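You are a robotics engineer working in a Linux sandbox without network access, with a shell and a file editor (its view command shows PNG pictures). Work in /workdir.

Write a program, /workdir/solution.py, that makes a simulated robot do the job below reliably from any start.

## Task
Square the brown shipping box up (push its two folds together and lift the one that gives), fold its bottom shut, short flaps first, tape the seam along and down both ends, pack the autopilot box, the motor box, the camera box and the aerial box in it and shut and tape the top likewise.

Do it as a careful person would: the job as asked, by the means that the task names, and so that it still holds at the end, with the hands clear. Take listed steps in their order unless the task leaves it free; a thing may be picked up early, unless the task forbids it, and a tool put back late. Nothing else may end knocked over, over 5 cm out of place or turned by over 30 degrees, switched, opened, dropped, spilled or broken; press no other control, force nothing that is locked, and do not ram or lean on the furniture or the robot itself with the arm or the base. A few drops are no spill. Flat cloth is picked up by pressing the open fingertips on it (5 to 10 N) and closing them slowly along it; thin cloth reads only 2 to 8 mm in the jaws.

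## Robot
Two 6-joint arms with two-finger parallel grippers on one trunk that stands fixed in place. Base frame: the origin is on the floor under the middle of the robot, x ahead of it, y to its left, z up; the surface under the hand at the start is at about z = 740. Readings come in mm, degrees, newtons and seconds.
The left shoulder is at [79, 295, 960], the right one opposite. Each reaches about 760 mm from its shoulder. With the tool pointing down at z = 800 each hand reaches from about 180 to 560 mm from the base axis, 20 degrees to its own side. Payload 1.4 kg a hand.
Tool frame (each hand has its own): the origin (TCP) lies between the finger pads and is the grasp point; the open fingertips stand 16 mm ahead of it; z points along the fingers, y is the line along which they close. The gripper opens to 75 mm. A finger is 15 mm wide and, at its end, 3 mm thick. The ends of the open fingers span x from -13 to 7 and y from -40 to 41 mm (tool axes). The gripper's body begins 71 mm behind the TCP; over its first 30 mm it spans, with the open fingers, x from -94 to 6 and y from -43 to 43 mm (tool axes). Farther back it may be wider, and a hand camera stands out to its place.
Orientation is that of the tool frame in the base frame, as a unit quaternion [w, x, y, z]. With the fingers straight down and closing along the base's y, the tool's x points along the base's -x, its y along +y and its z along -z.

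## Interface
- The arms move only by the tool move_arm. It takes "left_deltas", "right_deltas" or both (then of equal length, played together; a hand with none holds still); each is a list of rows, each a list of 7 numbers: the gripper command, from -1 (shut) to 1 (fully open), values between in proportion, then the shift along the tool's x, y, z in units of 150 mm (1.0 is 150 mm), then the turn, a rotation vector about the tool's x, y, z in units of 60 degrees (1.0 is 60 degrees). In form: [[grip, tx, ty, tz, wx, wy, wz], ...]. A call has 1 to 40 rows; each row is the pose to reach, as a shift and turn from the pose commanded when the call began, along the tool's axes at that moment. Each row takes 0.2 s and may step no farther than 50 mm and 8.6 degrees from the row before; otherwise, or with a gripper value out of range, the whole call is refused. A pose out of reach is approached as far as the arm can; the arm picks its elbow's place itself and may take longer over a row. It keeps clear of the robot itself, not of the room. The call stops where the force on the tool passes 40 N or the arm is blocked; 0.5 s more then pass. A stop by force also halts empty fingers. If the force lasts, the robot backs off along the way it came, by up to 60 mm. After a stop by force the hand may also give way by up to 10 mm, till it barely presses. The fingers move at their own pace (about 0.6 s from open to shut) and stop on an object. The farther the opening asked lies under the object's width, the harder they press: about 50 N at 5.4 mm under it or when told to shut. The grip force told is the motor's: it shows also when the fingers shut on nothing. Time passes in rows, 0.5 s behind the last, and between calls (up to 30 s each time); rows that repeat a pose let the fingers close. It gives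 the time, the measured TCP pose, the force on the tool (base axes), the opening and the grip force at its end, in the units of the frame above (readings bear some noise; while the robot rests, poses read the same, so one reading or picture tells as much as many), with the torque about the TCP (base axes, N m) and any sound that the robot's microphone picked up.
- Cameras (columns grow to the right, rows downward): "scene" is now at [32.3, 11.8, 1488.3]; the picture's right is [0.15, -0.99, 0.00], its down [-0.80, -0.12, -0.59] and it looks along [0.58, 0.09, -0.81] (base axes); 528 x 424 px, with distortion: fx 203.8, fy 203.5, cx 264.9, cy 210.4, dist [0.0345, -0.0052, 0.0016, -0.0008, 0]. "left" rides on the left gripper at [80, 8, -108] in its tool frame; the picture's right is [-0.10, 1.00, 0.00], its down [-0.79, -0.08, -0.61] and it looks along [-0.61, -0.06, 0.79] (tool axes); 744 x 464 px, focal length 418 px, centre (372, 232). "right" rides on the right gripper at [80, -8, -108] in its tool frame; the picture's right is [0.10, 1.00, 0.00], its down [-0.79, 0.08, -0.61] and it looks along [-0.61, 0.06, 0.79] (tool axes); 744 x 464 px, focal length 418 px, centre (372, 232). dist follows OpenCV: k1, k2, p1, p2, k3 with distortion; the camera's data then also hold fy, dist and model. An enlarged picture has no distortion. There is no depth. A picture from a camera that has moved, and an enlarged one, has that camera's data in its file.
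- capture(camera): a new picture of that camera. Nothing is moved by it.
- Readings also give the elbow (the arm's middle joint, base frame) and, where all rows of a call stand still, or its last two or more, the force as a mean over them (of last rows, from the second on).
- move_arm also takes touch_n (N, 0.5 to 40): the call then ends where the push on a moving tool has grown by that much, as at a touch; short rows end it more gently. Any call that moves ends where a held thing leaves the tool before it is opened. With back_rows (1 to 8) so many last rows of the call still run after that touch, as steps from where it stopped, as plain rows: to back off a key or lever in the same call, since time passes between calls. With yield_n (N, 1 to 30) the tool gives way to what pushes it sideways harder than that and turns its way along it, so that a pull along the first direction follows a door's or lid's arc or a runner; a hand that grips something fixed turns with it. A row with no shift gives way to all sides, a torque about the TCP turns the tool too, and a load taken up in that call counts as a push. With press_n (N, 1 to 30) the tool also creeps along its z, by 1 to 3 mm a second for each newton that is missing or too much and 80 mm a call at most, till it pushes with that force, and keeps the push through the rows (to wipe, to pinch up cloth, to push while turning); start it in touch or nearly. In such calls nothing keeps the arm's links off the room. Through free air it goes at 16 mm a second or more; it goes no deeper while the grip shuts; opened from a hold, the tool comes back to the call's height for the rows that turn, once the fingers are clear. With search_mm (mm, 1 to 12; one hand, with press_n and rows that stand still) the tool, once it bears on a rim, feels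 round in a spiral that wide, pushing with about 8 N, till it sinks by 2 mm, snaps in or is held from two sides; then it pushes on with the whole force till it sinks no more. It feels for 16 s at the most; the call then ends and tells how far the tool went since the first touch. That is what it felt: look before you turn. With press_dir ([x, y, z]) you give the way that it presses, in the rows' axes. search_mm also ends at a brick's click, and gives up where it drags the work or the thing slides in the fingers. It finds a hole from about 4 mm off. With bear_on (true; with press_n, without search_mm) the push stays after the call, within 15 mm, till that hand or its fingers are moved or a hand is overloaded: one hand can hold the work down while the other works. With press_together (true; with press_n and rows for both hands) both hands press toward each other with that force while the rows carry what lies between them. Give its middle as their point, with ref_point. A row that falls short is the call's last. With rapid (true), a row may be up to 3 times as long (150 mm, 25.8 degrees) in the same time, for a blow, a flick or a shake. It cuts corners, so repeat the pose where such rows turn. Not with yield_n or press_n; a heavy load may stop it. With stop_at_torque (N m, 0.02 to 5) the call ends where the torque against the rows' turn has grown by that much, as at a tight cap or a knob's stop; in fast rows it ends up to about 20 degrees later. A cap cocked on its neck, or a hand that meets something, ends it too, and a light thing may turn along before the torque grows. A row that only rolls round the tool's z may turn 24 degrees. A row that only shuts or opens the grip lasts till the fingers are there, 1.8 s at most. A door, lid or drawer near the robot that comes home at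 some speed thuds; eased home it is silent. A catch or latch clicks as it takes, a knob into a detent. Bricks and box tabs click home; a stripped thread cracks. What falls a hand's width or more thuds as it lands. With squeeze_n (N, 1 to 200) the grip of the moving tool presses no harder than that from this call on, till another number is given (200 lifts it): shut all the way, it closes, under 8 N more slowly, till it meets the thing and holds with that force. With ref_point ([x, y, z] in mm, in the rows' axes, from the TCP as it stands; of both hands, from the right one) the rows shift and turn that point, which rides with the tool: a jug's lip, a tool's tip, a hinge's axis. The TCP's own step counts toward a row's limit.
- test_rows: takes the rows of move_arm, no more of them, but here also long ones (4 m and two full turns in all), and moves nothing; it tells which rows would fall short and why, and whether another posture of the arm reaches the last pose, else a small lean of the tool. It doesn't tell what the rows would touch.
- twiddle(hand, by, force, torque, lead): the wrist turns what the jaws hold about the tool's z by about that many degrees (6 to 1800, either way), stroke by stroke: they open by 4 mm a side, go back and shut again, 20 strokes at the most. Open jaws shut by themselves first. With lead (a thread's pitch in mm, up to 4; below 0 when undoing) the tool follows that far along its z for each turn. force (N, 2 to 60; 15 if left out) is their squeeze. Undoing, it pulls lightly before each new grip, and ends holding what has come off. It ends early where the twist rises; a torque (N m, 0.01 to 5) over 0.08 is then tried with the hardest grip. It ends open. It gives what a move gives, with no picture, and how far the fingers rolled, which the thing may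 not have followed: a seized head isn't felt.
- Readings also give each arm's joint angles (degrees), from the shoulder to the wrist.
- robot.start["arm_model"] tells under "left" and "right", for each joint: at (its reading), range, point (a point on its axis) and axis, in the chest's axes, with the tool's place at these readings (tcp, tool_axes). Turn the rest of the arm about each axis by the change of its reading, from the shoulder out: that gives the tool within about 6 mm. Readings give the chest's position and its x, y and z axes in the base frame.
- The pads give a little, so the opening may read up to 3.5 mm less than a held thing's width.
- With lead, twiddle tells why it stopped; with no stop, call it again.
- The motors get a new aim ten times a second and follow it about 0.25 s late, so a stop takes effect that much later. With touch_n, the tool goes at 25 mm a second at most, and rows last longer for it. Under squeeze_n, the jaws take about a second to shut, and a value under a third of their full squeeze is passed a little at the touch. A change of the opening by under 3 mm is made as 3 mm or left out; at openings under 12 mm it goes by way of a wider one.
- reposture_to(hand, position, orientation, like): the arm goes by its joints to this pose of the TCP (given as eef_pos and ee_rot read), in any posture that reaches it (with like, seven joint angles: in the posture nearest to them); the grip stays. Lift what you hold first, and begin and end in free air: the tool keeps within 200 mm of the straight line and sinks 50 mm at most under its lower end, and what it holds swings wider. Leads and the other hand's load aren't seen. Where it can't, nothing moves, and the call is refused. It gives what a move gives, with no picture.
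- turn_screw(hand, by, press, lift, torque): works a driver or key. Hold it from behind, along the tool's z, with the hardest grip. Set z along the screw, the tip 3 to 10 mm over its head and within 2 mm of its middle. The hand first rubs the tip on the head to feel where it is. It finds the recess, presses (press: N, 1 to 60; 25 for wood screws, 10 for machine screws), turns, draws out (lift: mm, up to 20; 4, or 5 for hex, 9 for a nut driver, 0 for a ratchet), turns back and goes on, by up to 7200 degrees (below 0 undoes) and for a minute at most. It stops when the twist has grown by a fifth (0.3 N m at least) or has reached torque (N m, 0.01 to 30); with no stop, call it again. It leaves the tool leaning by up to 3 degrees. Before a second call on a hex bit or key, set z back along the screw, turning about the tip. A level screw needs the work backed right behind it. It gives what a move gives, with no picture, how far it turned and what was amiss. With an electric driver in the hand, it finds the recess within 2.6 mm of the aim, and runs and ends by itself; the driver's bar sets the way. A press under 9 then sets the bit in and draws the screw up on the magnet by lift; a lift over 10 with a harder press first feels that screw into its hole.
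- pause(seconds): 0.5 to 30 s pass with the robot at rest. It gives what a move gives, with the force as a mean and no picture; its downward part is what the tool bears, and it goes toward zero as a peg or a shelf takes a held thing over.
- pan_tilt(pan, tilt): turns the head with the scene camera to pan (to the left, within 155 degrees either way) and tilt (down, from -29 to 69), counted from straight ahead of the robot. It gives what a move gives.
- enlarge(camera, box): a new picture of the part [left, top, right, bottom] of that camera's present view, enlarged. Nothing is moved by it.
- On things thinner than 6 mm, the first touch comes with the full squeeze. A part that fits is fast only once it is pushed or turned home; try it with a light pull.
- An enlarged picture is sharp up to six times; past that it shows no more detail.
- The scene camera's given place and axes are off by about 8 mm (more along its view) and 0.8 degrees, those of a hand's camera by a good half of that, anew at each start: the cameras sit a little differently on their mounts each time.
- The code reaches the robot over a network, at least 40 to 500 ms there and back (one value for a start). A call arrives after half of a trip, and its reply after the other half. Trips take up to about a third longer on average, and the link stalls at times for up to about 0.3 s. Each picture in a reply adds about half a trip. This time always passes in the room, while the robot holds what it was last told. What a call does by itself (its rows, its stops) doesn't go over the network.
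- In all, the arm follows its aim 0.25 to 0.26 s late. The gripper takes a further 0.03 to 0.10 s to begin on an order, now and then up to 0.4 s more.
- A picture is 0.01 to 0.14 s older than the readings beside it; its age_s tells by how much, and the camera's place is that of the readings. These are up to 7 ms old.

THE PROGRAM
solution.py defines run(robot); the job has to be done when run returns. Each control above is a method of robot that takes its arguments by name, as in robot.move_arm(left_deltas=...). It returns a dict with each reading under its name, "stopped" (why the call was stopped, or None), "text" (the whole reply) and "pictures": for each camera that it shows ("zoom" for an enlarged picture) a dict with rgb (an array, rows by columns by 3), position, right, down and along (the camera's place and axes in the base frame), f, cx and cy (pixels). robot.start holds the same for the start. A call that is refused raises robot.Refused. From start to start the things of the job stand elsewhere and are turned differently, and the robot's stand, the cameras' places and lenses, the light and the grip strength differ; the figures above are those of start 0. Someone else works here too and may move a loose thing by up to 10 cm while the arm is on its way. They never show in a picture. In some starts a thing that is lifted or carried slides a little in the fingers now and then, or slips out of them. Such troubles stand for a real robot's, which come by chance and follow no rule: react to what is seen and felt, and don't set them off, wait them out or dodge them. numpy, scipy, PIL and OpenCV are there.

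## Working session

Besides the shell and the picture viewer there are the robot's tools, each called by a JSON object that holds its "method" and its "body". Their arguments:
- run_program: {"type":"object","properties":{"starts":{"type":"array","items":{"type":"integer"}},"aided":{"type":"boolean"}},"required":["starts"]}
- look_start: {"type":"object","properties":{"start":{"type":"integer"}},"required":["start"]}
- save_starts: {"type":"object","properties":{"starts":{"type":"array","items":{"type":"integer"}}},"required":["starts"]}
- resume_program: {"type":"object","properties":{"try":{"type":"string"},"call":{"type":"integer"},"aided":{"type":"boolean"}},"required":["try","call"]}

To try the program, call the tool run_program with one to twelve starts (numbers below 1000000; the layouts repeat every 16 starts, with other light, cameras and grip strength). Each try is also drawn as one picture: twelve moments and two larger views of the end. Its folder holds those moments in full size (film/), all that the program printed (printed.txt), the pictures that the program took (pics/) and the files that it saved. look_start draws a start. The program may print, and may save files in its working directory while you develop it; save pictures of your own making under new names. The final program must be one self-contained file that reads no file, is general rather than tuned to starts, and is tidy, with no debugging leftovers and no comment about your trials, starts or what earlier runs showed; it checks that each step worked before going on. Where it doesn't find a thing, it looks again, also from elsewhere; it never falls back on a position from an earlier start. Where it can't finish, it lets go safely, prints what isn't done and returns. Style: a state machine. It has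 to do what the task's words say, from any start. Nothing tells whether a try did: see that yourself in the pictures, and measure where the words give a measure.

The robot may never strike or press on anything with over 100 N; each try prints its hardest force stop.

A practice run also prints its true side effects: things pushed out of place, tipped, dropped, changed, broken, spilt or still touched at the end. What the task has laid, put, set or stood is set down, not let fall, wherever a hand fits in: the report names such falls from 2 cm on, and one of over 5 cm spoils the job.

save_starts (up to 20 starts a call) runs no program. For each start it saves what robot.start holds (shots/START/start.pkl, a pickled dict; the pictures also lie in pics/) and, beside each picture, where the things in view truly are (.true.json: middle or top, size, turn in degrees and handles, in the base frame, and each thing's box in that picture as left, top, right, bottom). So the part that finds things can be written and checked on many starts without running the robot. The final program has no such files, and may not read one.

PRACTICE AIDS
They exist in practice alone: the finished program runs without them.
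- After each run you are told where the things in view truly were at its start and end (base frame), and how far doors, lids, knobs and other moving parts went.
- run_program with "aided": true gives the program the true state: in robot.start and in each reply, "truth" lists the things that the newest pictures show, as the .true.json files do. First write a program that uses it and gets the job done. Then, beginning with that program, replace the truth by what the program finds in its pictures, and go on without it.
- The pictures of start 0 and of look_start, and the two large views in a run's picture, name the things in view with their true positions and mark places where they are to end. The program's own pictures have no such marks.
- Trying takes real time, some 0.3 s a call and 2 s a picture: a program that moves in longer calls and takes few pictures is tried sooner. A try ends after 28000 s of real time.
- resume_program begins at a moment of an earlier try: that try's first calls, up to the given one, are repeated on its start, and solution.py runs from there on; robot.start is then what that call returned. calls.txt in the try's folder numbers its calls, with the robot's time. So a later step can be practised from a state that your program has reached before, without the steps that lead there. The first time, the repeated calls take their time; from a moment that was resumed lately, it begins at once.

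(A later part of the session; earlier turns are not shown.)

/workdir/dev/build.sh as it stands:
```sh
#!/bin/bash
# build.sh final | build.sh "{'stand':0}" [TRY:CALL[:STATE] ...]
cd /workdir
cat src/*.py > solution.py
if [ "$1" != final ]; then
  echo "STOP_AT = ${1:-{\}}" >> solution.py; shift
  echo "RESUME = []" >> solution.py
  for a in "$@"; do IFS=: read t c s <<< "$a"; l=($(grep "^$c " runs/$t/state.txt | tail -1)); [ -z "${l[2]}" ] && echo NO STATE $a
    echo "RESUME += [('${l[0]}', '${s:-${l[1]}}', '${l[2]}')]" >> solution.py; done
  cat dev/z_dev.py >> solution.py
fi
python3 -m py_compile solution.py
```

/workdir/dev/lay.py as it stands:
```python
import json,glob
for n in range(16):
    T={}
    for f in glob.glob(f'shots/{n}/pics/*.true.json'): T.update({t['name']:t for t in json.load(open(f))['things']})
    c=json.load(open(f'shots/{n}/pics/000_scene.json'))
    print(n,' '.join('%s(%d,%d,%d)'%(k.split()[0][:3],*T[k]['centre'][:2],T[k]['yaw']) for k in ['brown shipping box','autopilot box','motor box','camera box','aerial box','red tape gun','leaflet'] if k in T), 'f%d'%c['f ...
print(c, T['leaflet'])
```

```bash
cd /workdir && tail -c +28001 src/d_job.py; cat src/e_main.py; cat dev/z_dev.py
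```

```text
    # ------------------------------------------------------------ running

    def relax(self):
        """Has both hands stop pushing, and stay where they are."""
        for h in self.hands:
            h.aim, h.bias = Aim(h.point(np.zeros(3)), h.rot, h.aim.grip), np.zeros(6)
        self.rig.go(Leg({h: h.aim for h in self.hands}, rows=3))

    def draw_back(self, h, *ways):
        """Shifts a hand by the first of these ways that it can go."""
        for way in ways:
            if h.leeway(h.aim.shifted(way / 2), h.aim.shifted(way)) > min(h.leeway(h.aim), 0.0):
                self.rig.go(Leg({h: h.aim.shifted(way)}, step=20))
                return

    def let_go(self):
        """Frees both hands gently, draws them back, and puts down what they hold."""
        self.relax()
        holder = self.held and (self.right if self.held is self.gun else self.left)
        if holder and holder.width < 12:
            holder.bear()
            holder = self.held = None
        for h in self.hands:
            if h is holder:
                out = -30 * self.box.place.R @ self.stretch.inward if self.stretch else UP * 30
                self.draw_back(h, out, UP * 20)
            elif h.point()[2] < TABLE + 290 and h.point()[0] > 190:
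                if h.width > 1.0 and h.aim.grip == SHUT:
                    self.rig.go(Leg({h: Aim(grip=gap(h.width + 22))}, rows=3), squeeze_n=FIRM)
                back = -50 * h.aim.R[:, 2]
                self.draw_back(h, back + UP * 15, back, UP * 50, back / 2)
        self.stretch = None
        if self.held is self.gun:
            self.stand_aside(self.left)
            self.leave_gun(self.gun.place)
        elif self.held:
            self.put(self.held, self.grasp, self.held.place)

    def run(self, state='calibrate'):
        visits, troubles, free = Counter(), 0, True
        while state and troubles < MOST_TROUBLES and visits[state, self.end] < MOST_VISITS:
            visits[state, self.end] += 1
            try:
                if not free:
                    self.let_go()
                    free = True
                state = getattr(self, state)()
            except (Trouble, self.rig.robot.Refused) as trouble:
                print('%s: %s' % (state, trouble))
                state = AFTER_TROUBLE.get(state, state) if free else state
                free, troubles = False, troubles + 1
        if state:
            self.give_up(state)

    def give_up(self, state):
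        steps = [step for step, (end, states) in enumerate(STEPS.values()) if state in states and end in (None, self.end)]
        print('not done: ' + ', '.join(list(STEPS)[min(steps, default=0):]))
        try:
            self.let_go()
            self.park()
        except (Trouble, self.rig.robot.Refused) as trouble:
            print('the hands are not clear: %s' % trouble)


MOST_TROUBLES, MOST_VISITS = 20, 16
AFTER_TROUBLE = {'square': 'check_square', 'overbend': 'check_square', 'stand': 'check_stand', 'long_flaps': 'swivel',
                 'hold': 'swivel', 'tape': 'hold', 'tape_seam': 'hold', 'tape_end': 'hold', 'turn_over': 'check_over'}
SHUTTING, TAPING = ('short_flaps', 'ready_gun', 'swivel', 'long_flaps'), ('hold', 'tape', 'tape_seam', 'tape_end')
STEPS = {'square the box up': (None, ()), 'shut its bottom': ('bottom', ('stand', 'check_stand') + SHUTTING),
         'tape its bottom': ('bottom', TAPING), 'pack the small boxes': (None, ('turn', 'turn_over', 'check_over', 'pack')),
         'shut its top': ('top', SHUTTING), 'tape its top': ('top', TAPING),
         'put the tape gun back': (None, ('stow_gun', 'finish'))}


def run(robot):
    Job(robot).run()


# ================================================================ development only
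import base64, pickle, re, sys, traceback, zlib
np.set_printoptions(precision=1, suppress=True, linewidth=200)
_LOG, _ST = open('log.txt', 'w'), open('state.txt', 'w')
DEV = dict(n=0, t=0.0, truth={}, reply=None)


def log(*a):
    s = ' '.join(str(x) for x in a)
    print(re.sub(r'-0\b(?!\.\d)', '0', re.sub(r' +', ' ', s.replace('. ', ' ').replace('.]', ']'))).replace('[ ', '['), file=_LOG, flush=True)


class Counted:
    def __init__(self, robot):
        self._r, self.start, self.Refused = robot, robot.start, robot.Refused

    def __getattr__(self, name):
        def call(**k):
            out = getattr(self._r, name)(**k)
            DEV['n'] += 1; DEV['t'] = out.get('clock', DEV['t']); DEV['reply'] = out
            odd = [l for l in out.get('text', '').splitlines() if re.search('short|reach|clear of|limit|slid|gave way|backed', l) and not out.get('stopped')]
            if odd: log('   TEXT #%d' % DEV['n'], ' | '.join(odd)[:260])
            if 'truth' in out:
                DEV['truth'] = {t['name'].replace('brown shipping box', 'B').replace(' flap', '').replace(' bottom', '_b').replace(' top', '_t'): t for t in out['truth']}
            return out
        return call


def freeze(o):
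    if isinstance(o, np.ndarray): return ('nd', o.tolist(), str(o.dtype))
    if isinstance(o, np.generic): return o.item()
    if isinstance(o, (Place, Aim, Thing, Grasp)): return ('obj', type(o).__name__, freeze(vars(o)))
    if callable(o): return ('fn', o.__name__)
    if isinstance(o, dict): return {k: freeze(v) for k, v in o.items()}
    if isinstance(o, list): return [freeze(v) for v in o]
    if isinstance(o, tuple): return ('tu', [freeze(v) for v in o])
    return o


def thaw(o):
    if isinstance(o, dict): return {k: thaw(v) for k, v in o.items()}
    if isinstance(o, list): return [thaw(v) for v in o]
    if isinstance(o, tuple):
        if o[0] == 'nd': return np.array(o[1], o[2])
        if o[0] == 'fn': return globals()[o[1]]
        if o[0] == 'tu': return tuple(thaw(v) for v in o[1])
        x = object.__new__(globals()[o[1]]); vars(x).update(thaw(o[2])); return x
    return o


def dump(job, state):
    d = dict(job={k: v for k, v in vars(job).items() if k not in ('rig', 'left', 'right', 'hands', 'eye', 'held', 'visits') and not callable(v)},
             held=job.held and job.held.name, hands=[vars(h) for h in job.hands], eye={k: getattr(job.eye, k) for k in ('shift', 'twist', 'tints')})
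    print(DEV['n'], state, base64.b64encode(zlib.compress(pickle.dumps(freeze(d), 2))).decode(), file=_ST, flush=True)


def angles():
    return ' '.join('%s=%.0f' % (n[2:].replace(' wall', 'W'), t['now']) for n, t in sorted(DEV['truth'].items()) if abs(t.get('now', 0)) > 2.5 and n not in ('B back wall', 'B right wall'))


def true_place(thing):
    T = DEV['truth']
    if thing.name == 'shipping box':
        if thing.shape is carton:
            t = T.get('B inside'); b = T.get('B')
            if t: return Place(*t['top'][:2], t['yaw'])
            return None
        t = T.get('B')
    else:
        t = T.get(next((k for k in T if 'tape gun' in k), '') if thing.name == 'tape gun' else thing.name + ' box')
    return t and Place(*t['centre'][:2], t['yaw'])


def instrument(job):
    rig = job.rig
    go, glance, find, cal, tipf = rig.go, job.glance, View.find, job.eye.calibrate, View.fingertip

    def go2(*legs, **k):
        ok = go(*legs, **k)
        fr = [f for f in traceback.extract_stack()[:-1] if f.name not in ('do', 'travel', 'go2', 'approach')][-1]
        used = [h for h in job.hands if any(h in getattr(l, 'aims', l) for l in legs)]
        r = DEV['reply']
        if fr.name == 'press_roller':
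            st = sys._getframe(1).f_locals['stretch']; e = job.right.error() @ job.box.place.R
            log('     roll #%d' % DEV['n'], 's%.0f' % job.progress(st), 'e', np.round(e), 'd%.0f' % job.drift, 'F', np.round(np.array(r['right_contact_force']) @ job.box.place.R), rig.heard.replace('heard: ', '!'), sys._getframe(3).f_code.co_name if sys._getframe(2).f_code.co_name != 'roll' else '') if rig.heard or sys._getframe(2).f_code.co_name != 'roll' or abs(e @ st.inward) > 3 else 0
        elif fr.name not in ('settle', 'park', 'stand_aside') or not ok or rig.heard: log('    .%s:%d #%d t%.0f' % (fr.name, fr.lineno, DEV['n'], DEV['t']), *('%s%s e%s r%.0f F%s w%.0f' % (h.name[0].upper(), np.round(h.point(h.aim.at)), np.round(h.error()), np.degrees(Rot.from_matrix(h.rot.T @ h.aim.R).magnitude()), np.round(r[h.name + '_contact_force']), h.width) for h in used),
            rig.heard.replace('heard: ', '!'), '' if ok else 'STOP ' + str(rig.stopped)[:200])
        return ok

    def snap(tag='', cams=()):
        job.eye.look(np.concatenate(job.box.solids()), 90)
        r = DEV['reply']
        log('   snap #%d' % DEV['n'], tag, angles(), {k: DEV['truth']['B'].get(k) for k in ('centre', 'yaw', 'tilt')} if 'B' in DEV['truth'] else '', *('q%s T%s' % (np.round(h.q), r[h.name + '_torque']) for h in job.hands if h.name + '_torque' in r))
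        for c in cams: rig.robot.capture(camera=c)
    globals()['snap'] = snap

    def find2(self, thing, seeds, loose=()):
        out = find(self, thing, seeds, loose)
        DEV['fit'] = out; DEV['agree'] = DEV.get('agree', []) + [round(float(out[0]), 2)]
        return out

    def glance2(thing, *a, **k):
        DEV['agree'] = []
        ok = glance(thing, *a, **k)
        p, t = thing.place, true_place(thing)
        err = 'err(%.0f %.0f %.0f)' % (p.x - t.x, p.y - t.y, wrap(p.yaw - t.yaw, min(thing.period, 180))) if t else ''
        log('  see #%d' % DEV['n'], thing.name.split()[0], 'ok' if ok else 'NO', DEV['agree'], '(%.0f %.0f %.0f)' % (p.x, p.y, p.yaw), np.round(thing.form) if thing is job.box else '', err, angles() if thing is job.box else '')
        return ok

    def confirm2(thing, hand=job.left):
        DEV['agree'] = []; was = thing.place
        try: return confirm(thing)
        finally:
            p, t = DEV['fit'][1], true_place(thing)
            log('  hand #%d' % DEV['n'], thing.name.split()[0], DEV['agree'], 'vs scene (%.0f %.0f %.0f)' % (p.x - was.x, p.y - was.y, wrap(p.yaw - was.yaw, 180)), t and 'err(%.0f %.0f %.0f)' % (p.x - t.x, p.y - t.y, wrap(p.yaw - t.yaw, 180)), 'dz', np.round(DEV['fit'][2][3:]))
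    confirm, job.sight = job.sight, confirm2

    def cal2(s):
        cal(s)
        e = job.eye
        res = [(v.pixels(v.origin + (t + h.offset - v.origin - e.shift) @ e.twist) - px) / v.scale(t) for v, h, t, px in s]
        log('  cal', len(s), 'shift', e.shift, 'twist', np.degrees(Rot.from_matrix(e.twist).as_rotvec()), 'off', *(h.offset for h in job.hands), 'res', np.round(np.ravel(res)))

    def tip2(self, hand):
        px = tipf(self, hand)
        log('    tip #%d' % DEV['n'], hand.name, px, None if px is None else (px - self.pixels(hand.point())) / self.scale(hand.point()))
        return px

    rig.go, job.glance, View.find, job.eye.calibrate, View.fingertip = go2, glance2, find2, cal2, tip2

    def staged(name, fn):
        def state():
            if name in STOP_AT and DEV.setdefault('seen', {}).get(name, 0) >= STOP_AT[name]:
                dump(job, name); log('== stop before', name, '#%d t%.0f' % (DEV['n'], DEV['t'])); return None
            DEV.setdefault('seen', {})[name] = DEV.get('seen', {}).get(name, 0) + 1
            dump(job, name); log('== %s #%d t%.0f' % (name, DEV['n'], DEV['t']))
            try:
                return fn()
            except Exception as e:
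                log('!! %s' % type(e).__name__, str(e)[:250], [(f.name, f.lineno) for f in traceback.extract_tb(e.__traceback__)][1:])
                if DEV.setdefault('tr', []).append(1) or len(DEV['tr']) > STOP_AT.get('!', 99): return None
                raise
        return state
    for name in STATES:
        if hasattr(job, name): setattr(job, name, staged(name, getattr(job, name)))


STATES = 'calibrate survey clear drag square check_square overbend stand check_stand short_flaps ready_gun swivel long_flaps hold tape tape_seam tape_end turn turn_over check_over pack stow_gun finish let_go'.split()


def run(robot):
    job = Job(Counted(robot)); state = 'calibrate'
    if robot.start.get('clock', 0) > 1:
        R = [(r, thaw(pickle.loads(zlib.decompress(base64.b64decode(r[2]))))) for r in RESUME]
        r, d = min(R, key=lambda r: sum(np.linalg.norm(v['reading'] - h.reading) for h, v in zip(job.hands, r[1]['hands'])))
        DEV['n'], state = int(r[0]), r[1]
        vars(job).update(d['job']); vars(job.eye).update(d['eye'])
        job.held = next((t for t in job.loose + [job.gun, job.box] if t.name == d['held']), None)
        for h, v in zip(job.hands, d['hands']): vars(h).update(v); h.bulk = np.reshape(h.bulk, (-1, 4))
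        job.eye.turn(*HEAD)
        if not isinstance(job.taping, dict): job.taping = {'bottom': job.taping, 'top': Place(450, -115, -36)}
        for k, v in vars(Job(robot)).items(): vars(job).setdefault(k, v)
    instrument(job)
    job.run(state)
    log('== end #%d t%.0f' % (DEV['n'], DEV['t']))
```

```bash
cd /workdir && dev/build.sh "{'!':3}" && python3 dev/lay.py 2>/dev/null | head -40
```

```text
0 bro(480,-45,-90) aut(521,154,-159) mot(712,251,121) cam(673,111,44) aer(602,276,-121) f203 [32, 12, 1488]
1 aut(307,15,-75) mot(243,-93,-96) cam(407,35,126) aer(556,53,-120) red(420,-653,-20) f272 [18, -30, 1479]
2 bro(433,-257,-90) aut(479,141,-3) mot(324,155,19) cam(385,-77,33) aer(539,46,-146) f266 [21, -14, 1478]
3 bro(433,-64,-90) aut(334,151,113) mot(576,230,79) cam(478,144,5) aer(615,132,-86) f196 [24, -4, 1479]
4 bro(406,-73,-60) aut(319,166,80) mot(428,309,86) cam(341,288,-178) aer(480,168,-115) f259 [22, 10, 1477]
5 bro(365,-161,-78) aut(351,182,-93) mot(647,125,15) cam(528,95,-65) aer(477,302,-38) f262 [35, -10, 1491]
6 bro(279,-163,-76) aut(461,-108,83) mot(404,94,108) cam(302,110,57) aer(573,82,-11) red(417,-525,-4) lea(699,-212,-78) f204 [16, -22, 1475]
7 bro(517,-102,-82) aut(574,237,15) mot(379,159,-34) cam(491,109,153) aer(611,132,28) f225 [27, 10, 1482]
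8 bro(432,-5,-74) aut(319,204,-103) mot(700,182,86) cam(434,303,-150) aer(536,270,127) f236 [28, 9, 1484]
9 bro(439,-217,-60) aut(618,56,27) mot(471,-26,-90) cam(331,7,-120) aer(367,169,8) red(575,-629,-2) lea(759,-245,-84) f218 [25, -29, 1485]
10 aut(303,138,-158) mot(379,233,-9) cam(422,124,-176) aer(539,126,7) red(414,-470,-10) f198 [25, 8, 1480]
11 bro(420,-237,-101) aut(427,19,-172) mot(641,4,-121) cam(499,112,165) aer(611,157,-99) f251 [37, -18, 1496]
12 bro(460,26,-81) aut(297,362,94) mot(429,304,-36) cam(603,285,-61) aer(256,121,-14) f198 [21, 24, 1480]
13 bro(546,-91,-114) aut(555,270,-180) mot(742,173,-57) cam(522,129,-35) aer(414,181,-175) f248 [29, -4, 1484]
14 bro(536,-253,-109) aut(379,40,-156) mot(500,53,118) cam(338,-90,-161) aer(565,204,-149) f247 [25, -3, 1479]
15 bro(523,-105,-96) aut(482,142,-44) mot(442,344,-57) cam(638,44,52) aer(656,183,163) f271 [31, 14, 1488]
```

{"method": "run_program", "body": {"starts": [3,0,5,7], "aided": true}}

```text
start 3: the program crashed; ended at 461 s after 254 calls; force stops 0; side effects: spares carton back bottom is still touched; spares carton front bottom is still touched; spares gun is still touched; picture: runs/066_start3/film.png
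truly, at the start (base frame, mm): brown shipping box middle [433.0, -64.0, 742.0], turned -90.0 degrees; autopilot box middle [334.0, 151.0, 755.0], turned 113.0 degrees; brown shipping box inside top [389.0, -64.0, 818.0], turned -90.0 degrees; motor box middle [576.0, 230.0, 760.0], turned 79.0 degrees; camera box middle [478.0, 144.0, 757.0], turned 5.0 degrees; aerial box middle [615.0, 132.0, 755.0], turned -86.0 degrees; brown shipping box front bottom flap middle [344.0, -64.0, 742.0], turned to 0.0 degrees (shut 90.0, open 0.0); brown shipping box left bottom flap middle [348.0, -29.0, 748.0], turned to 0.0 degrees (shut 90.0, open 0.0); brown shipping box back bottom flap middle [344.0, -214.0, 751.0], turned to 0.0 degrees (shut 90.0, open 0.0); brown shipping box left wall middle [433.0, -29.0, 748.0], turned to 2.0 degrees (shut 90.0, open 0.0); brown shipping box back wall middle [433.0, -214.0, 751.0], turned to 178.0 degrees (shut 90.0, open 0.0); brown shipping box left top flap middle [518.0, -29.0, 748.0], turned to 0.0 degrees (shut 90.0, open 0.0); brown shipping box front top flap middle [522.0, -64.0, 742.0], turned to 0.0 degrees (shut 90.0, open 0.0); brown shipping box back top flap middle [522.0, -214.0, 751.0], turned to 0.0 degrees (shut 90.0, open 0.0)
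truly, at the end (base frame, mm): brown shipping box middle [399.0, -99.0, 866.0], turned -35.0 degrees; autopilot box middle [309.0, 267.0, 755.0], turned 92.0 degrees; motor box middle [587.0, 232.0, 760.0], turned 83.0 degrees; camera box middle [307.0, 385.0, 757.0], turned -84.0 degrees; aerial box middle [397.0, 266.0, 755.0], turned 92.0 degrees; brown shipping box left bottom flap middle [384.0, 4.0, 913.0], turned to 90.6 degrees (shut 90.0, open 0.0); red tape gun middle [575.0, -131.0, 1094.0], turned 6.0 degrees; brown shipping box left wall middle [353.0, 27.0, 866.0], turned to 88.4 degrees (shut 90.0, open 0.0); brown shipping box front bottom flap middle [421.0, -68.0, 917.0], turned to 90.3 degrees (shut 90.0, open 0.0); brown shipping box back bottom flap middle [468.0, -7.0, 917.0], turned to 90.3 degrees (shut 90.0, open 0.0); brown shipping box left top flap middle [354.0, 27.0, 781.0], turned to 0.9 degrees (shut 90.0, open 0.0); brown shipping box front top flap middle [400.0, -97.0, 778.0], turned to 3.2 degrees (shut 90.0, open 0.0); leaflet middle [846.0, -114.0, 873.0], turned -86.0 degrees
truly, parts that move: brown shipping box front bottom flap turns from 90 (shut) to 0 (open) degrees: 0 at the start, -1.4 to 90.3 on the way, 90.3 at the end; brown shipping box left bottom flap turns from 90 (shut) to 0 (open) degrees: 0 at the start, 0 to 154 on the way, 90.6 at the end; brown shipping box back bottom flap turns from 90 (shut) to 0 (open) degrees: 0 at the start, -1 to 90.3 on the way, 90.3 at the end; brown shipping box left wall turns from 90 (shut) to 0 (open) degrees: 2 at the start, 2 to 135 on the way, 88.4 at the end; brown shipping box back wall turns from 90 (shut) to 0 (open) degrees: 178 at the start, 45 to 178 on the way, 91.6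 at the end; brown shipping box left top flap turns from 90 (shut) to 0 (open) degrees: 0 at the start, 0 to 1.9 on the way, 0.9 at the end; brown shipping box front top flap turns from 90 (shut) to 0 (open) degrees: 0 at the start, 0 to 16.4 on the way, 3.2 at the end; brown shipping box back top flap turns from 90 (shut) to 0 (open) degrees: 0 at the start, 0 to 2.4 on the way, 1.6 at the end
long_flaps: a move was stopped: stopped in row 10 (left hand): the arm was blocked; the commanded pose is now the measured one
Traceback (most recent call last):
  File "solution.py", line 1866, in run
    job.run(state)
    ~~~~~~~^^^^^^^
  File "solution.py", line 1669, in run
    state = getattr(self, state)()
  File "solution.py", line 1838, in state
    dump(job, name); log('== %s #%d t%.0f' % (name, DEV['n'], DEV['t']))
    ~~~~^^^^^^^^^^^
  File "solution.py", line 1756, in dump
    print(DEV['n'], state, base64.b64encode(zlib.compress(pickle.dumps(freeze(d), 2))).decode(), file=_ST, flush=True)
                                                          ~~~~~~~~~~~~^^^^^^^^^^^^^^
_pickle.PicklingError: Can't pickle <class '<run_path>.Stretch'>: import of module '<run_path>' failed

start 0: the program ran to its end; ended at 152 s after 106 calls; force stops 0; side effects: none; picture: runs/066_start0/film.png
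truly, at the start (base frame, mm): brown shipping box middle [480.0, -45.0, 742.0], turned -90.0 degrees; autopilot box middle [521.0, 154.0, 755.0], turned -159.0 degrees; brown shipping box inside top [435.0, -45.0, 818.0], turned -90.0 degrees; motor box middle [712.0, 251.0, 760.0], turned 121.0 degrees; camera box middle [673.0, 111.0, 757.0], turned 44.0 degrees; aerial box middle [602.0, 276.0, 755.0], turned -121.0 degrees; brown shipping box front bottom flap middle [391.0, -45.0, 742.0], turned to 0.0 degrees (shut 90.0, open 0.0); brown shipping box left bottom flap middle [395.0, -10.0, 748.0], turned to 0.0 degrees (shut 90.0, open 0.0); brown shipping box back bottom flap middle [391.0, -195.0, 751.0], turned to 0.0 degrees (shut 90.0, open 0.0); brown shipping box left wall middle [480.0, -10.0, 748.0], turned to 2.0 degrees (shut 90.0, open 0.0); brown shipping box back wall middle [480.0, -195.0, 751.0], turned to 178.0 degrees (shut 90.0, open 0.0); brown shipping box front top flap middle [569.0, -45.0, 742.0], turned to 0.0 degrees (shut 90.0, open 0.0); brown shipping box left top flap middle [565.0, -10.0, 748.0], turned to 0.0 degrees (shut 90.0, open 0.0); brown shipping box back top flap middle [569.0, -195.0, 751.0], turned to 0.0 degrees (shut 90.0, open 0.0)
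truly, at the end (base frame, mm): brown shipping box middle [477.0, 31.0, 742.0], turned -90.0 degrees; autopilot box middle [353.0, 230.0, 755.0], turned 87.0 degrees; brown shipping box inside top [432.0, 31.0, 818.0], turned -90.0 degrees; motor box middle [712.0, 251.0, 760.0], turned 121.0 degrees; camera box middle [673.0, 111.0, 757.0], turned 44.0 degrees; aerial box middle [602.0, 276.0, 755.0], turned -121.0 degrees
truly, parts that move: brown shipping box front bottom flap turns from 90 (shut) to 0 (open) degrees: 0 at the start, -0.1 to 0.2 on the way, 0.2 at the end; brown shipping box left bottom flap turns from 90 (shut) to 0 (open) degrees: 0 at the start, 0 to 0.7 on the way, 0.7 at the end; brown shipping box back bottom flap turns from 90 (shut) to 0 (open) degrees: 0 at the start, 0 to 0 on the way, 0 at the end; brown shipping box left wall turns from 90 (shut) to 0 (open) degrees: 2 at the start, 2 to 93.2 on the way, 26.4 at the end; brown shipping box back wall turns from 90 (shut) to 0 (open) degrees: 178 at the start, 86.8 to 178 on the way, 153.6 at the end; brown shipping box front top flap turns from 90 (shut) to 0 (open) degrees: 0 at the start, 0 to 0.2 on the way, 0.2 at the end; brown shipping box left top flap turns from 90 (shut) to 0 (open) degrees: 0 at the start, 0 to 0.7 on the way, 0.7 at the end; brown shipping box back top flap turns from 90 (shut) to 0 (open) degrees: 0 at the start, 0 to 0.5 on the way, 0.5 at the end
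drag: the shipping box is not to be seen
drag: the shipping box is not to be seen
drag: the shipping box is not to be seen

start 5: the program ran to its end; ended at 108 s after 86 calls; force stops 0; side effects: none; picture: runs/066_start5/film.png
truly, at the start (base frame, mm): brown shipping box middle [365.0, -161.0, 742.0], turned -78.0 degrees; autopilot box middle [351.0, 182.0, 755.0], turned -93.0 degrees; brown shipping box inside top [321.0, -170.0, 818.0], turned -78.0 degrees; motor box middle [647.0, 125.0, 760.0], turned 15.0 degrees; camera box middle [528.0, 95.0, 757.0], turned -65.0 degrees; aerial box middle [477.0, 302.0, 755.0], turned -38.0 degrees; brown shipping box left bottom flap middle [274.0, -144.0, 748.0], turned to 0.0 degrees (shut 90.0, open 0.0); brown shipping box left wall middle [357.0, -126.0, 748.0], turned to 2.0 degrees (shut 90.0, open 0.0); brown shipping box front bottom flap middle [278.0, -179.0, 742.0], turned to 0.0 degrees (shut 90.0, open 0.0); brown shipping box left top flap middle [441.0, -109.0, 748.0], turned to 0.0 degrees (shut 90.0, open 0.0); brown shipping box front top flap middle [452.0, -142.0, 742.0], turned to 0.0 degrees (shut 90.0, open 0.0); brown shipping box back bottom flap middle [309.0, -326.0, 751.0], turned to 0.0 degrees (shut 90.0, open 0.0); brown shipping box back wall middle [396.0, -307.0, 751.0], turned to 178.0 degrees (shut 90.0, open 0.0); brown shipping box back top flap middle [483.0, -289.0, 751.0], turned to 0.0 degrees (shut 90.0, open 0.0)
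truly, at the end (base frame, mm): autopilot box middle [282.0, 263.0, 755.0], turned 86.0 degrees; brown shipping box inside top [321.0, -170.0, 818.0], turned -78.0 degrees; motor box middle [636.0, 125.0, 760.0], turned 13.0 degrees; camera box middle [528.0, 95.0, 757.0], turned -65.0 degrees; aerial box middle [477.0, 302.0, 755.0], turned -38.0 degrees; brown shipping box left top flap middle [441.0, -109.0, 748.0], turned to 0.0 degrees (shut 90.0, open 0.0); brown shipping box front top flap middle [452.0, -142.0, 742.0], turned to 0.0 degrees (shut 90.0, open 0.0); brown shipping box left wall middle [357.0, -126.0, 748.0], turned to 2.0 degrees (shut 90.0, open 0.0); leaflet middle [767.0, -231.0, 873.0], turned -103.0 degrees; brown shipping box back bottom flap middle [309.0, -326.0, 751.0], turned to 0.0 degrees (shut 90.0, open 0.0); brown shipping box back top flap middle [483.0, -289.0, 751.0], turned to 0.0 degrees (shut 90.0, open 0.0); brown shipping box left bottom flap middle [274.0, -144.0, 748.0], turned to 0.0 degrees (shut 90.0, open 0.0); brown shipping box back wall middle [396.0, -307.0, 751.0], turned to 178.0 degrees (shut 90.0, open 0.0); red tape gun middle [447.0, -536.0, 769.0], turned -1.0 degrees
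truly, parts that move: brown shipping box left bottom flap turns from 90 (shut) to 0 (open) degrees: 0 at the start, 0 to 0 on the way, 0 at the end; brown shipping box left wall turns from 90 (shut) to 0 (open) degrees: 2 at the start, 2 to 2 on the way, 2 at the end; brown shipping box front bottom flap turns from 90 (shut) to 0 (open) degrees: 0 at the start, 0 to 0 on the way, 0 at the end; brown shipping box left top flap turns from 90 (shut) to 0 (open) degrees: 0 at the start, 0 to 0 on the way, 0 at the end; brown shipping box front top flap turns from 90 (shut) to 0 (open) degrees: 0 at the start, 0 to 0 on the way, 0 at the end; brown shipping box back bottom flap turns from 90 (shut) to 0 (open) degrees: 0 at the start, 0 to 0 on the way, 0 at the end; brown shipping box back wall turns from 90 (shut) to 0 (open) degrees: 178 at the start, 178 to 178 on the way, 178 at the end; brown shipping box back top flap turns from 90 (shut) to 0 (open) degrees: 0 at the start, 0 to 0 on the way, 0 at the end
clear: the left hand cannot reach [652. 130. 815.]
clear: the left hand cannot reach [641. 128. 801.]
clear: the left hand cannot reach [639. 128. 801.]

start 7: the program ran to its end; ended at 202 s after 136 calls; force stops 0; side effects: none; picture: runs/066_start7/film.png
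truly, at the start (base frame, mm): brown shipping box middle [517.0, -102.0, 742.0], turned -82.0 degrees; autopilot box middle [574.0, 237.0, 755.0], turned 15.0 degrees; brown shipping box inside top [473.0, -108.0, 818.0], turned -82.0 degrees; motor box middle [379.0, 159.0, 760.0], turned -34.0 degrees; camera box middle [491.0, 109.0, 757.0], turned 153.0 degrees; aerial box middle [611.0, 132.0, 755.0], turned 28.0 degrees; brown shipping box front bottom flap middle [429.0, -114.0, 742.0], turned to 0.0 degrees (shut 90.0, open 0.0); brown shipping box left bottom flap middle [428.0, -78.0, 748.0], turned to 0.0 degrees (shut 90.0, open 0.0); brown shipping box back bottom flap middle [449.0, -262.0, 751.0], turned to 0.0 degrees (shut 90.0, open 0.0); brown shipping box left wall middle [512.0, -67.0, 748.0], turned to 2.0 degrees (shut 90.0, open 0.0); brown shipping box back wall middle [537.0, -250.0, 751.0], turned to 178.0 degrees (shut 90.0, open 0.0); brown shipping box left top flap middle [596.0, -55.0, 748.0], turned to 0.0 degrees (shut 90.0, open 0.0); brown shipping box front top flap middle [605.0, -90.0, 742.0], turned to 0.0 degrees (shut 90.0, open 0.0); brown shipping box back top flap middle [625.0, -238.0, 751.0], turned to 0.0 degrees (shut 90.0, open 0.0)
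truly, at the end (base frame, mm): brown shipping box middle [477.0, 51.0, 742.0], turned -93.0 degrees; autopilot box middle [574.0, 237.0, 755.0], turned 15.0 degrees; brown shipping box inside top [433.0, 53.0, 818.0], turned -93.0 degrees; motor box middle [355.0, 257.0, 760.0], turned 95.0 degrees; camera box middle [437.0, 265.0, 757.0], turned 95.0 degrees; aerial box middle [355.0, 354.0, 755.0], turned -87.0 degrees; brown shipping box right bottom flap middle [382.0, -122.0, 775.0], turned to 0.0 degrees (shut 90.0, open 0.0); brown shipping box back bottom flap middle [381.0, -78.0, 812.0], turned to 0.0 degrees (shut 90.0, open 0.0); brown shipping box left bottom flap middle [395.0, 99.0, 778.0], turned to 0.9 degrees (shut 90.0, open 0.0); brown shipping box right wall middle [467.0, -127.0, 775.0], turned to 26.4 degrees (shut 90.0, open 0.0); brown shipping box back wall middle [469.0, -83.0, 812.0], turned to 153.6 degrees (shut 90.0, open 0.0); red tape gun middle [609.0, -541.0, 769.0], turned 30.0 degrees; brown shipping box left wall middle [480.0, 94.0, 779.0], turned to 26.4 degrees (shut 90.0, open 0.0); brown shipping box right top flap middle [552.0, -132.0, 775.0], turned to -0.0 degrees (shut 90.0, open 0.0)
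truly, parts that move: brown shipping box front bottom flap turns from 90 (shut) to 0 (open) degrees: 0 at the start, 0 to 0.4 on the way, 0.2 at the end; brown shipping box left bottom flap turns from 90 (shut) to 0 (open) degrees: 0 at the start, 0 to 0.9 on the way, 0.9 at the end; brown shipping box back bottom flap turns from 90 (shut) to 0 (open) degrees: 0 at the start, 0 to 0 on the way, 0 at the end; brown shipping box left wall turns from 90 (shut) to 0 (open) degrees: 2 at the start, 2 to 94.6 on the way, 26.4 at the end; brown shipping box back wall turns from 90 (shut) to 0 (open) degrees: 178 at the start, 85.4 to 178 on the way, 153.6 at the end; brown shipping box left top flap turns from 90 (shut) to 0 (open) degrees: 0 at the start, 0 to 0 on the way, 0 at the end; brown shipping box front top flap turns from 90 (shut) to 0 (open) degrees: 0 at the start, 0 to 0.3 on the way, 0.3 at the end; brown shipping box back top flap turns from 90 (shut) to 0 (open) degrees: 0 at the start, 0 to 0 on the way, 0 at the end
stand: the shipping box has been moved
stand: the left hand finds no way to [ 597. -194.  832.]
stand: the left hand finds no way to [ 597. -192.  832.]
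```

```bash
cd /workdir; for s in 0 5; do echo "#### $s"; cut -c1-230 runs/066_start$s/log.txt | tail -n 52; done
```

```text
#### 0
 .drag:1054 #51 t57 L[368 16 788] e[0 1 -2] r1 F[0 0 -2] w0 R[544 -265 783] e[-4 0 -7] r1 F[1 -1 -3] w0 
== drag #51 t57
 see #53 shipping ok [0.83] (462 -48 270) [2 76] err(-1 -1 -1) 
== square #53 t60
 .square:1105 #54 t64 L[460 80 777] e[1 1 -3] r0 F[-5 1 1] w0 R[459 -333 780] e[1 -1 0] r0 F[-4 1 0] w0 
 see #55 shipping ok [0.84] (462 -46 270) [2 76] err(-1 1 -1) 
 .square:1106 #56 t65 L[458 80 751] e[0 1 -3] r0 F[1 0 1] w0 R[458 -332 753] e[0 0 -1] r0 F[-4 0 2] w0 
 .square:1108 #60 t68 L[457 82 743] e[-1 3 6] r1 F[-4 2 8] w0 R[457 -332 737] e[-1 0 0] r0 F[-2 0 10] w0 
 .square:1111 #61 t70 L[457 81 744] e[-1 -1 1] r1 F[2 3 6] w0 R[456 -289 739] e[-2 6 0] r1 F[1 -7 -1] w0 
 .square:1113 #62 t71 L[456 82 744] e[-2 0 1] r1 F[0 9 8] w0 R[457 -285 750] e[-1 10 -4] r2 F[4 -10 -1] w0 
 .square:1115 #63 t73 L[455 83 744] e[-3 2 1] r1 F[1 18 12] w0 R[458 -274 758] e[0 20 1] r4 F[3 -20 0] w0 
 .square:1116 #64 t75 L[455 86 744] e[-3 4 1] r1 F[2 9 9] w0 R[461 -273 792] e[2 15 2] r3 F[-2 -10 0] w0 
 .square:1118 #65 t78 L[456 88 744] e[-2 6 1] r1 F[0 2 3] w0 R[458 -129 873] e[0 1 4] r0 F[-2 -3 1] w0 
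 .square:1120 #67 t85 L[456 88 744] e[-2 6 1] r1 F[-1 0 0] w0 R[460 -271 818] e[1 0 0] r0 F[0 1 2] w0 
 .square:1122 #68 t86 L[460 109 810] e[1 0 7] r1 F[2 0 -2] w0 R[458 -302 835] e[-1 -1 -3] r0 F[3 0 -1] w0 
== check_square #68 t86
 see #70 shipping ok [0.85] (468 -24 271) [37 76] err(0 1 0) 
== overbend #70 t89
 .overbend:1145 #71 t94 L[320 -29 792] e[1 -2 2] r0 F[-2 3 2] w0 R[474 -289 822] e[1 1 1] r0 F[-2 0 0] w0 
 see #72 shipping ok [0.85] (468 -19 270) [37 76] err(0 6 -1) leftW=40
 .overbend:1146 #73 t95 L[357 -26 755] e[-1 0 -1] r0 F[-2 0 3] w0 
 .overbend:1148 #74 t96 L[350 -17 735] e[-9 9 -7] r3 F[-4 3 14] w0 
 .overbend:1150 #75 t100 R[469 -26 818] e[1 14 -8] r2 F[-2 -1 0] w0 
 .overbend:1153 #77 t107 R[470 -181 867] e[-1 -1 -2] r1 F[7 2 0] w0 
 .overbend:1150 #78 t111 R[469 -23 816] e[0 17 -11] r2 F[-6 -4 0] w0 
 .overbend:1153 #80 t118 R[469 -182 868] e[-3 -2 -2] r1 F[2 1 0] w0 
 .overbend:1155 #81 t119 L[318 -27 790] e[0 0 0] r0 F[2 -2 -2] w0 R[470 -207 882] e[-1 -2 -3] r1 F[1 0 -2] w0 
== check_square #81 t119
 see #83 shipping ok [0.84, 0.84] (477 32 270) [24 76] err(0 1 0) leftW=26
== drag #83 t125
 see #85 shipping NO [0.69, 0.69] (477 32 270) [2 76] err(0 1 0) leftW=26
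 see #88 shipping NO [0.68, 0.68] (488 33 274) [2 76] err(11 2 4) 
!! Trouble the shipping box is not to be seen [('drag', 1033), ('find_box', 838), ('locate', 833)]
== let_go #88 t130
 .relax:1629 #89 t132 L[169 498 979] e[0 -1 1] r0 F[1 2 1] w0 R[76 -527 976] e[-2 0 0] r0 F[0 -1 1] w0 
== drag #89 t132
 see #91 shipping NO [0.68, 0.68] (488 33 274) [2 76] err(11 2 4) 
 see #94 shipping NO [0.68, 0.68] (488 32 274) [2 76] err(11 1 4) 
!! Trouble the shipping box is not to be seen [('drag', 1033), ('find_box', 838), ('locate', 833)]
== let_go #94 t137
 .relax:1629 #95 t139 L[169 499 977] e[0 0 0] r0 F[1 0 0] w0 R[80 -525 978] e[0 1 1] r0 F[0 -2 0] w0 
== drag #95 t139
 see #97 shipping NO [0.69, 0.68] (488 32 274) [2 76] err(11 1 4) 
 see #100 shipping NO [0.69, 0.69] (487 33 274) [2 76] err(10 2 4) 
!! Trouble the shipping box is not to be seen [('drag', 1033), ('find_box', 838), ('locate', 833)]
== let_go #100 t144
 .relax:1629 #101 t146 L[167 497 978] e[-1 -1 0] r0 F[0 1 0] w0 R[81 -526 975] e[0 0 0] r0 F[1 0 0] w0 
== drag #101 t146
 see #103 shipping NO [0.68, 0.68] (487 33 274) [2 76] err(10 2 4) 
 see #106 shipping NO [0.68, 0.69] (487 33 274) [2 76] err(10 2 4) 
!! Trouble the shipping box is not to be seen [('drag', 1033), ('find_box', 838), ('locate', 833)]
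== end #106 t151
#### 5
 .pick:997 #37 t31 L[350 193 742] e[-1 1 -2] r0 F[-1 1 0] w54 
 .pick:1003 #38 t32 L[355 191 799] e[5 -1 5] r1 F[-1 1 -2] w54 
 .put:1008 #39 t38 L[282 261 797] e[2 1 1] r0 F[1 0 0] w54 
 .put:1009 #40 t40 L[279 260 744] e[-1 0 0] r1 F[1 0 3] w54 
 .put:1012 #41 t42 L[280 261 796] e[0 1 0] r1 F[0 0 0] w75 
== clear #41 t42
 see #43 autopilot ok [0.94] (274 267 -93) err(-8 4 1) 
 see #44 motor ok [0.97] (639 131 16) err(-8 6 1) 
 see #45 camera ok [0.98] (521 99 115) err(-7 4 0) 
 see #46 aerial ok [0.94] (470 308 -39) err(-7 6 -1) 
 .pick:990 #47 t52 L[645 130 808] e[-2 -2 1] r0 F[-2 1 0] w75 
 hand #49 motor [0.97] vs scene (12 -2 2) err(5 5 3) dz [-10]
 .pick:994 #50 t55 L[659 128 753] e[-1 -2 1] r0 F[-3 1 1] w75 
 .pick:997 #53 t60 L[659 131 746] e[-1 1 -5] r1 F[-2 -1 0] w52 
!! Trouble the left hand cannot reach [652 130 815] [('clear', 1025), ('<genexpr>', 1025), ('shift', 983), ('pick', 1003), ('do', 365), ('go2', 1781), ('go', 355)]
== let_go #53 t60
 .relax:1629 #54 t61 L[659 128 747] e[0 -3 1] r0 F[-2 1 0] w52 R[78 -527 978] e[-1 0 0] r0 F[1 0 -1] w0 
 .draw_back:1635 #55 t62 L[658 129 771] e[0 -2 -5] r0 F[4 -2 -2] w51 
 .put:1008 #56 t63 L[654 127 823] e[7 -5 16] r2 F[2 0 0] w51 
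 .put:1009 #57 t65 L[647 129 759] e[0 -3 5] r1 F[-4 2 -1] w51 
 .put:1012 #58 t67 L[644 128 804] e[-3 -3 -2] r1 F[4 -2 0] w74 
== clear #58 t67
 see #60 autopilot ok [0.94] (274 267 -94) err(-8 4 0) 
 see #61 motor ok [0.97] (628 131 14) err(-8 6 1) 
 see #62 camera ok [0.98] (521 99 115) err(-7 4 0) 
 see #63 aerial ok [0.94] (470 308 -39) err(-7 6 -1) 
 .pick:990 #64 t78 L[632 133 805] e[-4 -1 -1] r1 F[-4 2 0] w75 
 hand #66 motor [0.99] vs scene (13 -4 2) err(5 3 3) dz [-9]
!! Trouble the left hand cannot reach [641 128 801] [('clear', 1025), ('<genexpr>', 1025), ('shift', 983), ('pick', 994), ('do', 365), ('go2', 1781), ('go', 355)]
== let_go #66 t79
 .relax:1629 #67 t80 L[636 130 804] e[0 -1 0] r0 F[-3 1 0] w75 R[77 -527 978] e[-1 0 0] r0 F[0 2 -2] w0 
 .draw_back:1635 #68 t82 L[609 126 856] e[-3 1 -6] r1 F[2 -1 -1] w75 
== clear #68 t82
 see #70 autopilot ok [0.94] (274 267 -94) err(-8 4 0) 
 see #71 motor ok [0.97] (628 131 13) err(-8 6 0) 
 see #72 camera ok [0.98] (521 99 115) err(-7 4 0) 
 see #73 aerial ok [0.94] (470 308 -39) err(-7 6 -1) 
 .pick:990 #74 t93 L[635 132 808] e[-1 -1 2] r0 F[-5 2 1] w75 
 hand #76 motor [0.99] vs scene (11 -4 2) err(3 3 3) dz [-8]
!! Trouble the left hand cannot reach [639 128 801] [('clear', 1025), ('<genexpr>', 1025), ('shift', 983), ('pick', 994), ('do', 365), ('go2', 1781), ('go', 355)]
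== let_go #76 t93
 .relax:1629 #77 t95 L[635 129 808] e[0 -2 0] r0 F[-1 0 0] w75 R[76 -528 979] e[-1 0 0] r0 F[0 0 0] w0 
 .draw_back:1635 #78 t96 L[608 123 859] e[-3 -2 -8] r1 F[2 -1 0] w75 
== clear #78 t96
 see #80 autopilot ok [0.94] (274 267 -94) err(-8 4 0) 
 see #81 motor ok [0.97] (628 131 13) err(-8 6 0) 
 see #82 camera ok [0.98] (521 99 115) err(-7 4 0) 
 see #83 aerial ok [0.94] (470 308 -39) err(-7 6 -1) 
 .pick:990 #84 t107 L[634 129 810] e[-2 -4 4] r0 F[-6 2 1] w75 
 hand #86 motor [0.99] vs scene (11 -2 3) err(3 5 3) dz [-10]
!! Trouble the left hand cannot reach [639 130 801] [('clear', 1025), ('<genexpr>', 1025), ('shift', 983), ('pick', 994), ('do', 365), ('go2', 1781), ('go', 355)]
== end #86 t108
```

```bash
cd /workdir && for s in 7; do echo "#### $s"; cut -c1-200 runs/066_start$s/log.txt | sed -n '/== square/,$p' | head -60; done; echo; grep -n "cal " runs/066*/log.txt | cut -c1-300
```

```text
#### 7
== square #83 t110
 .square:1105 #84 t113 L[456 68 781] e[-3 -5 1] r0 F[-3 1 1] w0 R[459 -337 777] e[0 1 -3] r0 F[-2 0 0] w0 
 see #85 shipping ok [0.86] (463 -53 270) [2 76] err(0 -4 0) 
 .square:1106 #86 t114 L[456 69 755] e[-3 -4 1] r0 F[0 0 0] w0 R[459 -337 753] e[0 1 -1] r0 F[-2 1 2] w0 
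 .square:1108 #90 t118 L[457 79 732] e[-2 6 -5] r2 F[-4 1 6] w0 R[457 -338 740] e[-2 1 3] r0 F[-1 -1 9] w0 
 .square:1111 #91 t120 L[456 77 732] e[-3 -2 0] r1 F[-1 2 7] w0 R[456 -292 741] e[-3 5 -1] r1 F[-2 -7 1] w0 
 .square:1113 #92 t121 L[458 78 732] e[-2 -1 0] r1 F[0 7 8] w0 R[459 -288 751] e[0 9 -5] r2 F[4 -12 -2] w0 
 .square:1115 #93 t123 L[462 80 732] e[2 2 0] r1 F[-2 18 12] w0 R[460 -278 759] e[1 20 0] r4 F[0 -20 0] w0 
 .square:1116 #94 t124 L[463 82 732] e[4 3 0] r1 F[-2 8 11] w0 R[461 -277 787] e[1 13 -3] r3 F[-2 -9 -1] w0 
 .square:1118 #95 t128 L[463 84 732] e[4 5 0] r1 F[-3 2 5] w0 R[460 -130 872] e[0 3 2] r0 F[-2 -3 1] w0 
 .square:1120 #97 t135 L[463 84 732] e[4 6 0] r0 F[-2 0 2] w0 R[457 -273 818] e[-2 1 1] r0 F[0 0 2] w0 
 .square:1122 #98 t136 L[466 108 799] e[7 2 7] r1 F[4 -1 -2] w0 R[456 -303 835] e[-4 1 -3] r1 F[0 1 -1] w0 
== check_square #98 t136
 see #100 shipping ok [0.84] (465 -27 271) [39 76] err(1 -2 0) 
== overbend #100 t139
 .overbend:1145 #101 t144 L[314 -28 789] e[-1 2 -1] r1 F[-1 2 2] w0 R[468 -289 826] e[-1 0 0] r0 F[-4 1 0] w0 
 see #102 shipping ok [0.86] (464 -22 271) [39 76] err(0 3 0) leftW=42
 .overbend:1146 #103 t145 L[355 -28 755] e[0 1 -1] r0 F[-3 1 2] w0 
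 .overbend:1148 #104 t146 L[343 -20 734] e[-12 9 -8] r3 F[-6 7 20] w0 
 .overbend:1150 #105 t151 R[466 -28 821] e[1 16 -6] r2 F[-1 -1 1] w0 
 .overbend:1153 #107 t158 R[467 -185 867] e[0 -1 -2] r1 F[3 0 -1] w0 
 .overbend:1150 #108 t161 R[464 -26 818] e[-1 18 -9] r2 F[1 0 0] w0 
 .overbend:1153 #110 t168 R[465 -183 866] e[-3 0 -3] r1 F[1 0 0] w0 
 .overbend:1155 #111 t170 L[313 -31 788] e[-2 -1 -2] r0 F[2 -2 -3] w0 R[467 -209 882] e[-1 -1 -3] r1 F[-2 0 -1] w0 
== check_square #111 t170
 see #113 shipping ok [0.71, 0.7] (485 -104 275) [160 76] err(8 -155 8) leftW=26
== stand #113 t175
 .stand:1178 #114 t179 L[340 111 821] e[-2 0 -1] r0 F[2 1 0] w50 R[374 -233 820] e[-1 2 -2] r1 F[0 -2 2] w50 
 see #115 shipping ok [0.72, 0.82] (478 52 449) [160 76] err(1 1 2) leftW=26
!! Moved the shipping box has been moved [('stand', 1178), ('approach', 845)]
== let_go #115 t179
 .relax:1629 #116 t181 L[338 111 820] e[-2 0 -1] r1 F[0 1 1] w50 R[372 -230 818] e[-2 2 -2] r1 F[0 0 1] w50 
 .draw_back:1635 #117 t182 L[308 137 869] e[-2 0 1] r1 F[1 -1 0] w50 
 .draw_back:1635 #118 t183 R[349 -263 865] e[0 0 -1] r0 F[1 1 -2] w50 
== check_stand #118 t183
 stands dict_values([np.float64(0.6083501006036217), np.float64(0.8167236702441326)])
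== check_square #120 t187
 see #122 shipping ok [0.84] (478 47 447) [156 76] err(1 -4 0) leftW=26
== stand #122 t188
!! Trouble the left hand finds no way to [597 -194 832] [('stand', 1178), ('approach', 842), ('travel', 779), ('travel', 376), ('route', 279)]
== let_go #122 t188
 .relax:1629 #123 t190 L[303 417 996] e[0 0 -1] r0 F[-1 -2 -1] w0 R[304 -418 998] e[-2 -1 0] r0 F[-3 1 -1] w0 
 .draw_back:1635 #124 t191 L[289 410 1057] e[0 0 -2] r0 F[-2 -1 -2] w0 
 .draw_back:1635 #125 t192 R[292 -412 1059] e[0 -2 -2] r0 F[-2 2 -3] w0 
== check_stand #125 t192
 stands dict_values([np.float64(0.6050437054154526), np.float64(0.8385214007782101)])
== check_square #127 t193
 see #129 shipping ok [0.83] (478 49 447) [156 76] err(1 -2 0) leftW=26
== stand #129 t195
!! Trouble the left hand finds no way to [597 -192 832] [('stand', 1178), ('approach', 842), ('travel', 779), ('travel', 376), ('route', 279)]
== let_go #129 t195
 .relax:1629 #130 t196 L[302 414 994] e[-1 -1 -2] r0 F[1 0 1] w0 R[305 -419 999] e[-1 -1 -1] r0 F[2 0 0] w0 
 .draw_back:1635 #131 t198 L[290 407 1059] e[0 -1 0] r1 F[-1 -2 -2] w0 
 .draw_back:1635 #132 t199 R[292 -412 1062] e[0 -1 0] r0 F[-2 1 -3] w0 
== check_stand #132 t199
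 stands dict_values([np.float64(0.6137339055793991), np.float64(0.8392726385159873)])
== check_square #134 t200
 see #136 shipping ok [0.83] (478 49 447) [156 76] err(1 -2 0) leftW=26
== stand #136 t202
!! Trouble the left hand finds no way to [597 -192 832] [('stand', 1178), ('approach', 842), ('travel', 779), ('travel', 376), ('route', 279)]

runs/066_start0/log.txt:14: cal 8 shift [-5 6.4 2.6] twist [0.1 0.2 0.1] off [1.2 -0.2 0.2] [-0.3 -0.8 -0.7] res [-3 2 -1 -2 6 -5 -3 0 -2 2 -1 0 0 2 4 1]
runs/066_start3/log.txt:14: cal 8 shift [3.9 -1 -1.6] twist [0.1 0 0.2] off [-0.5 1.7 -0.5] [-0.1 -1.5 0.8] res [0 -1 0 -2 1 -1 -1 3 3 0 2 0 -1 0 -3 0]
runs/066_start5/log.txt:14: cal 8 shift [-7.7 -0.1 1.7] twist [0 1.1 0.1] off [1.1 -1 0.3] [0.1 1 -0.6] res [1 -4 0 -1 1 1 0 -1 -1 0 -1 -1 -2 5 2 2]
runs/066_start7/log.txt:14: cal 8 shift [-1.8 -1.5 -5.5] twist [0 0.8 -0.2] off [-1.1 1.7 -0.2] [1.5 -1.4 1.1] res [1 -3 1 -1 1 -1 -2 0 -2 -1 0 1 2 3 0 2]
```

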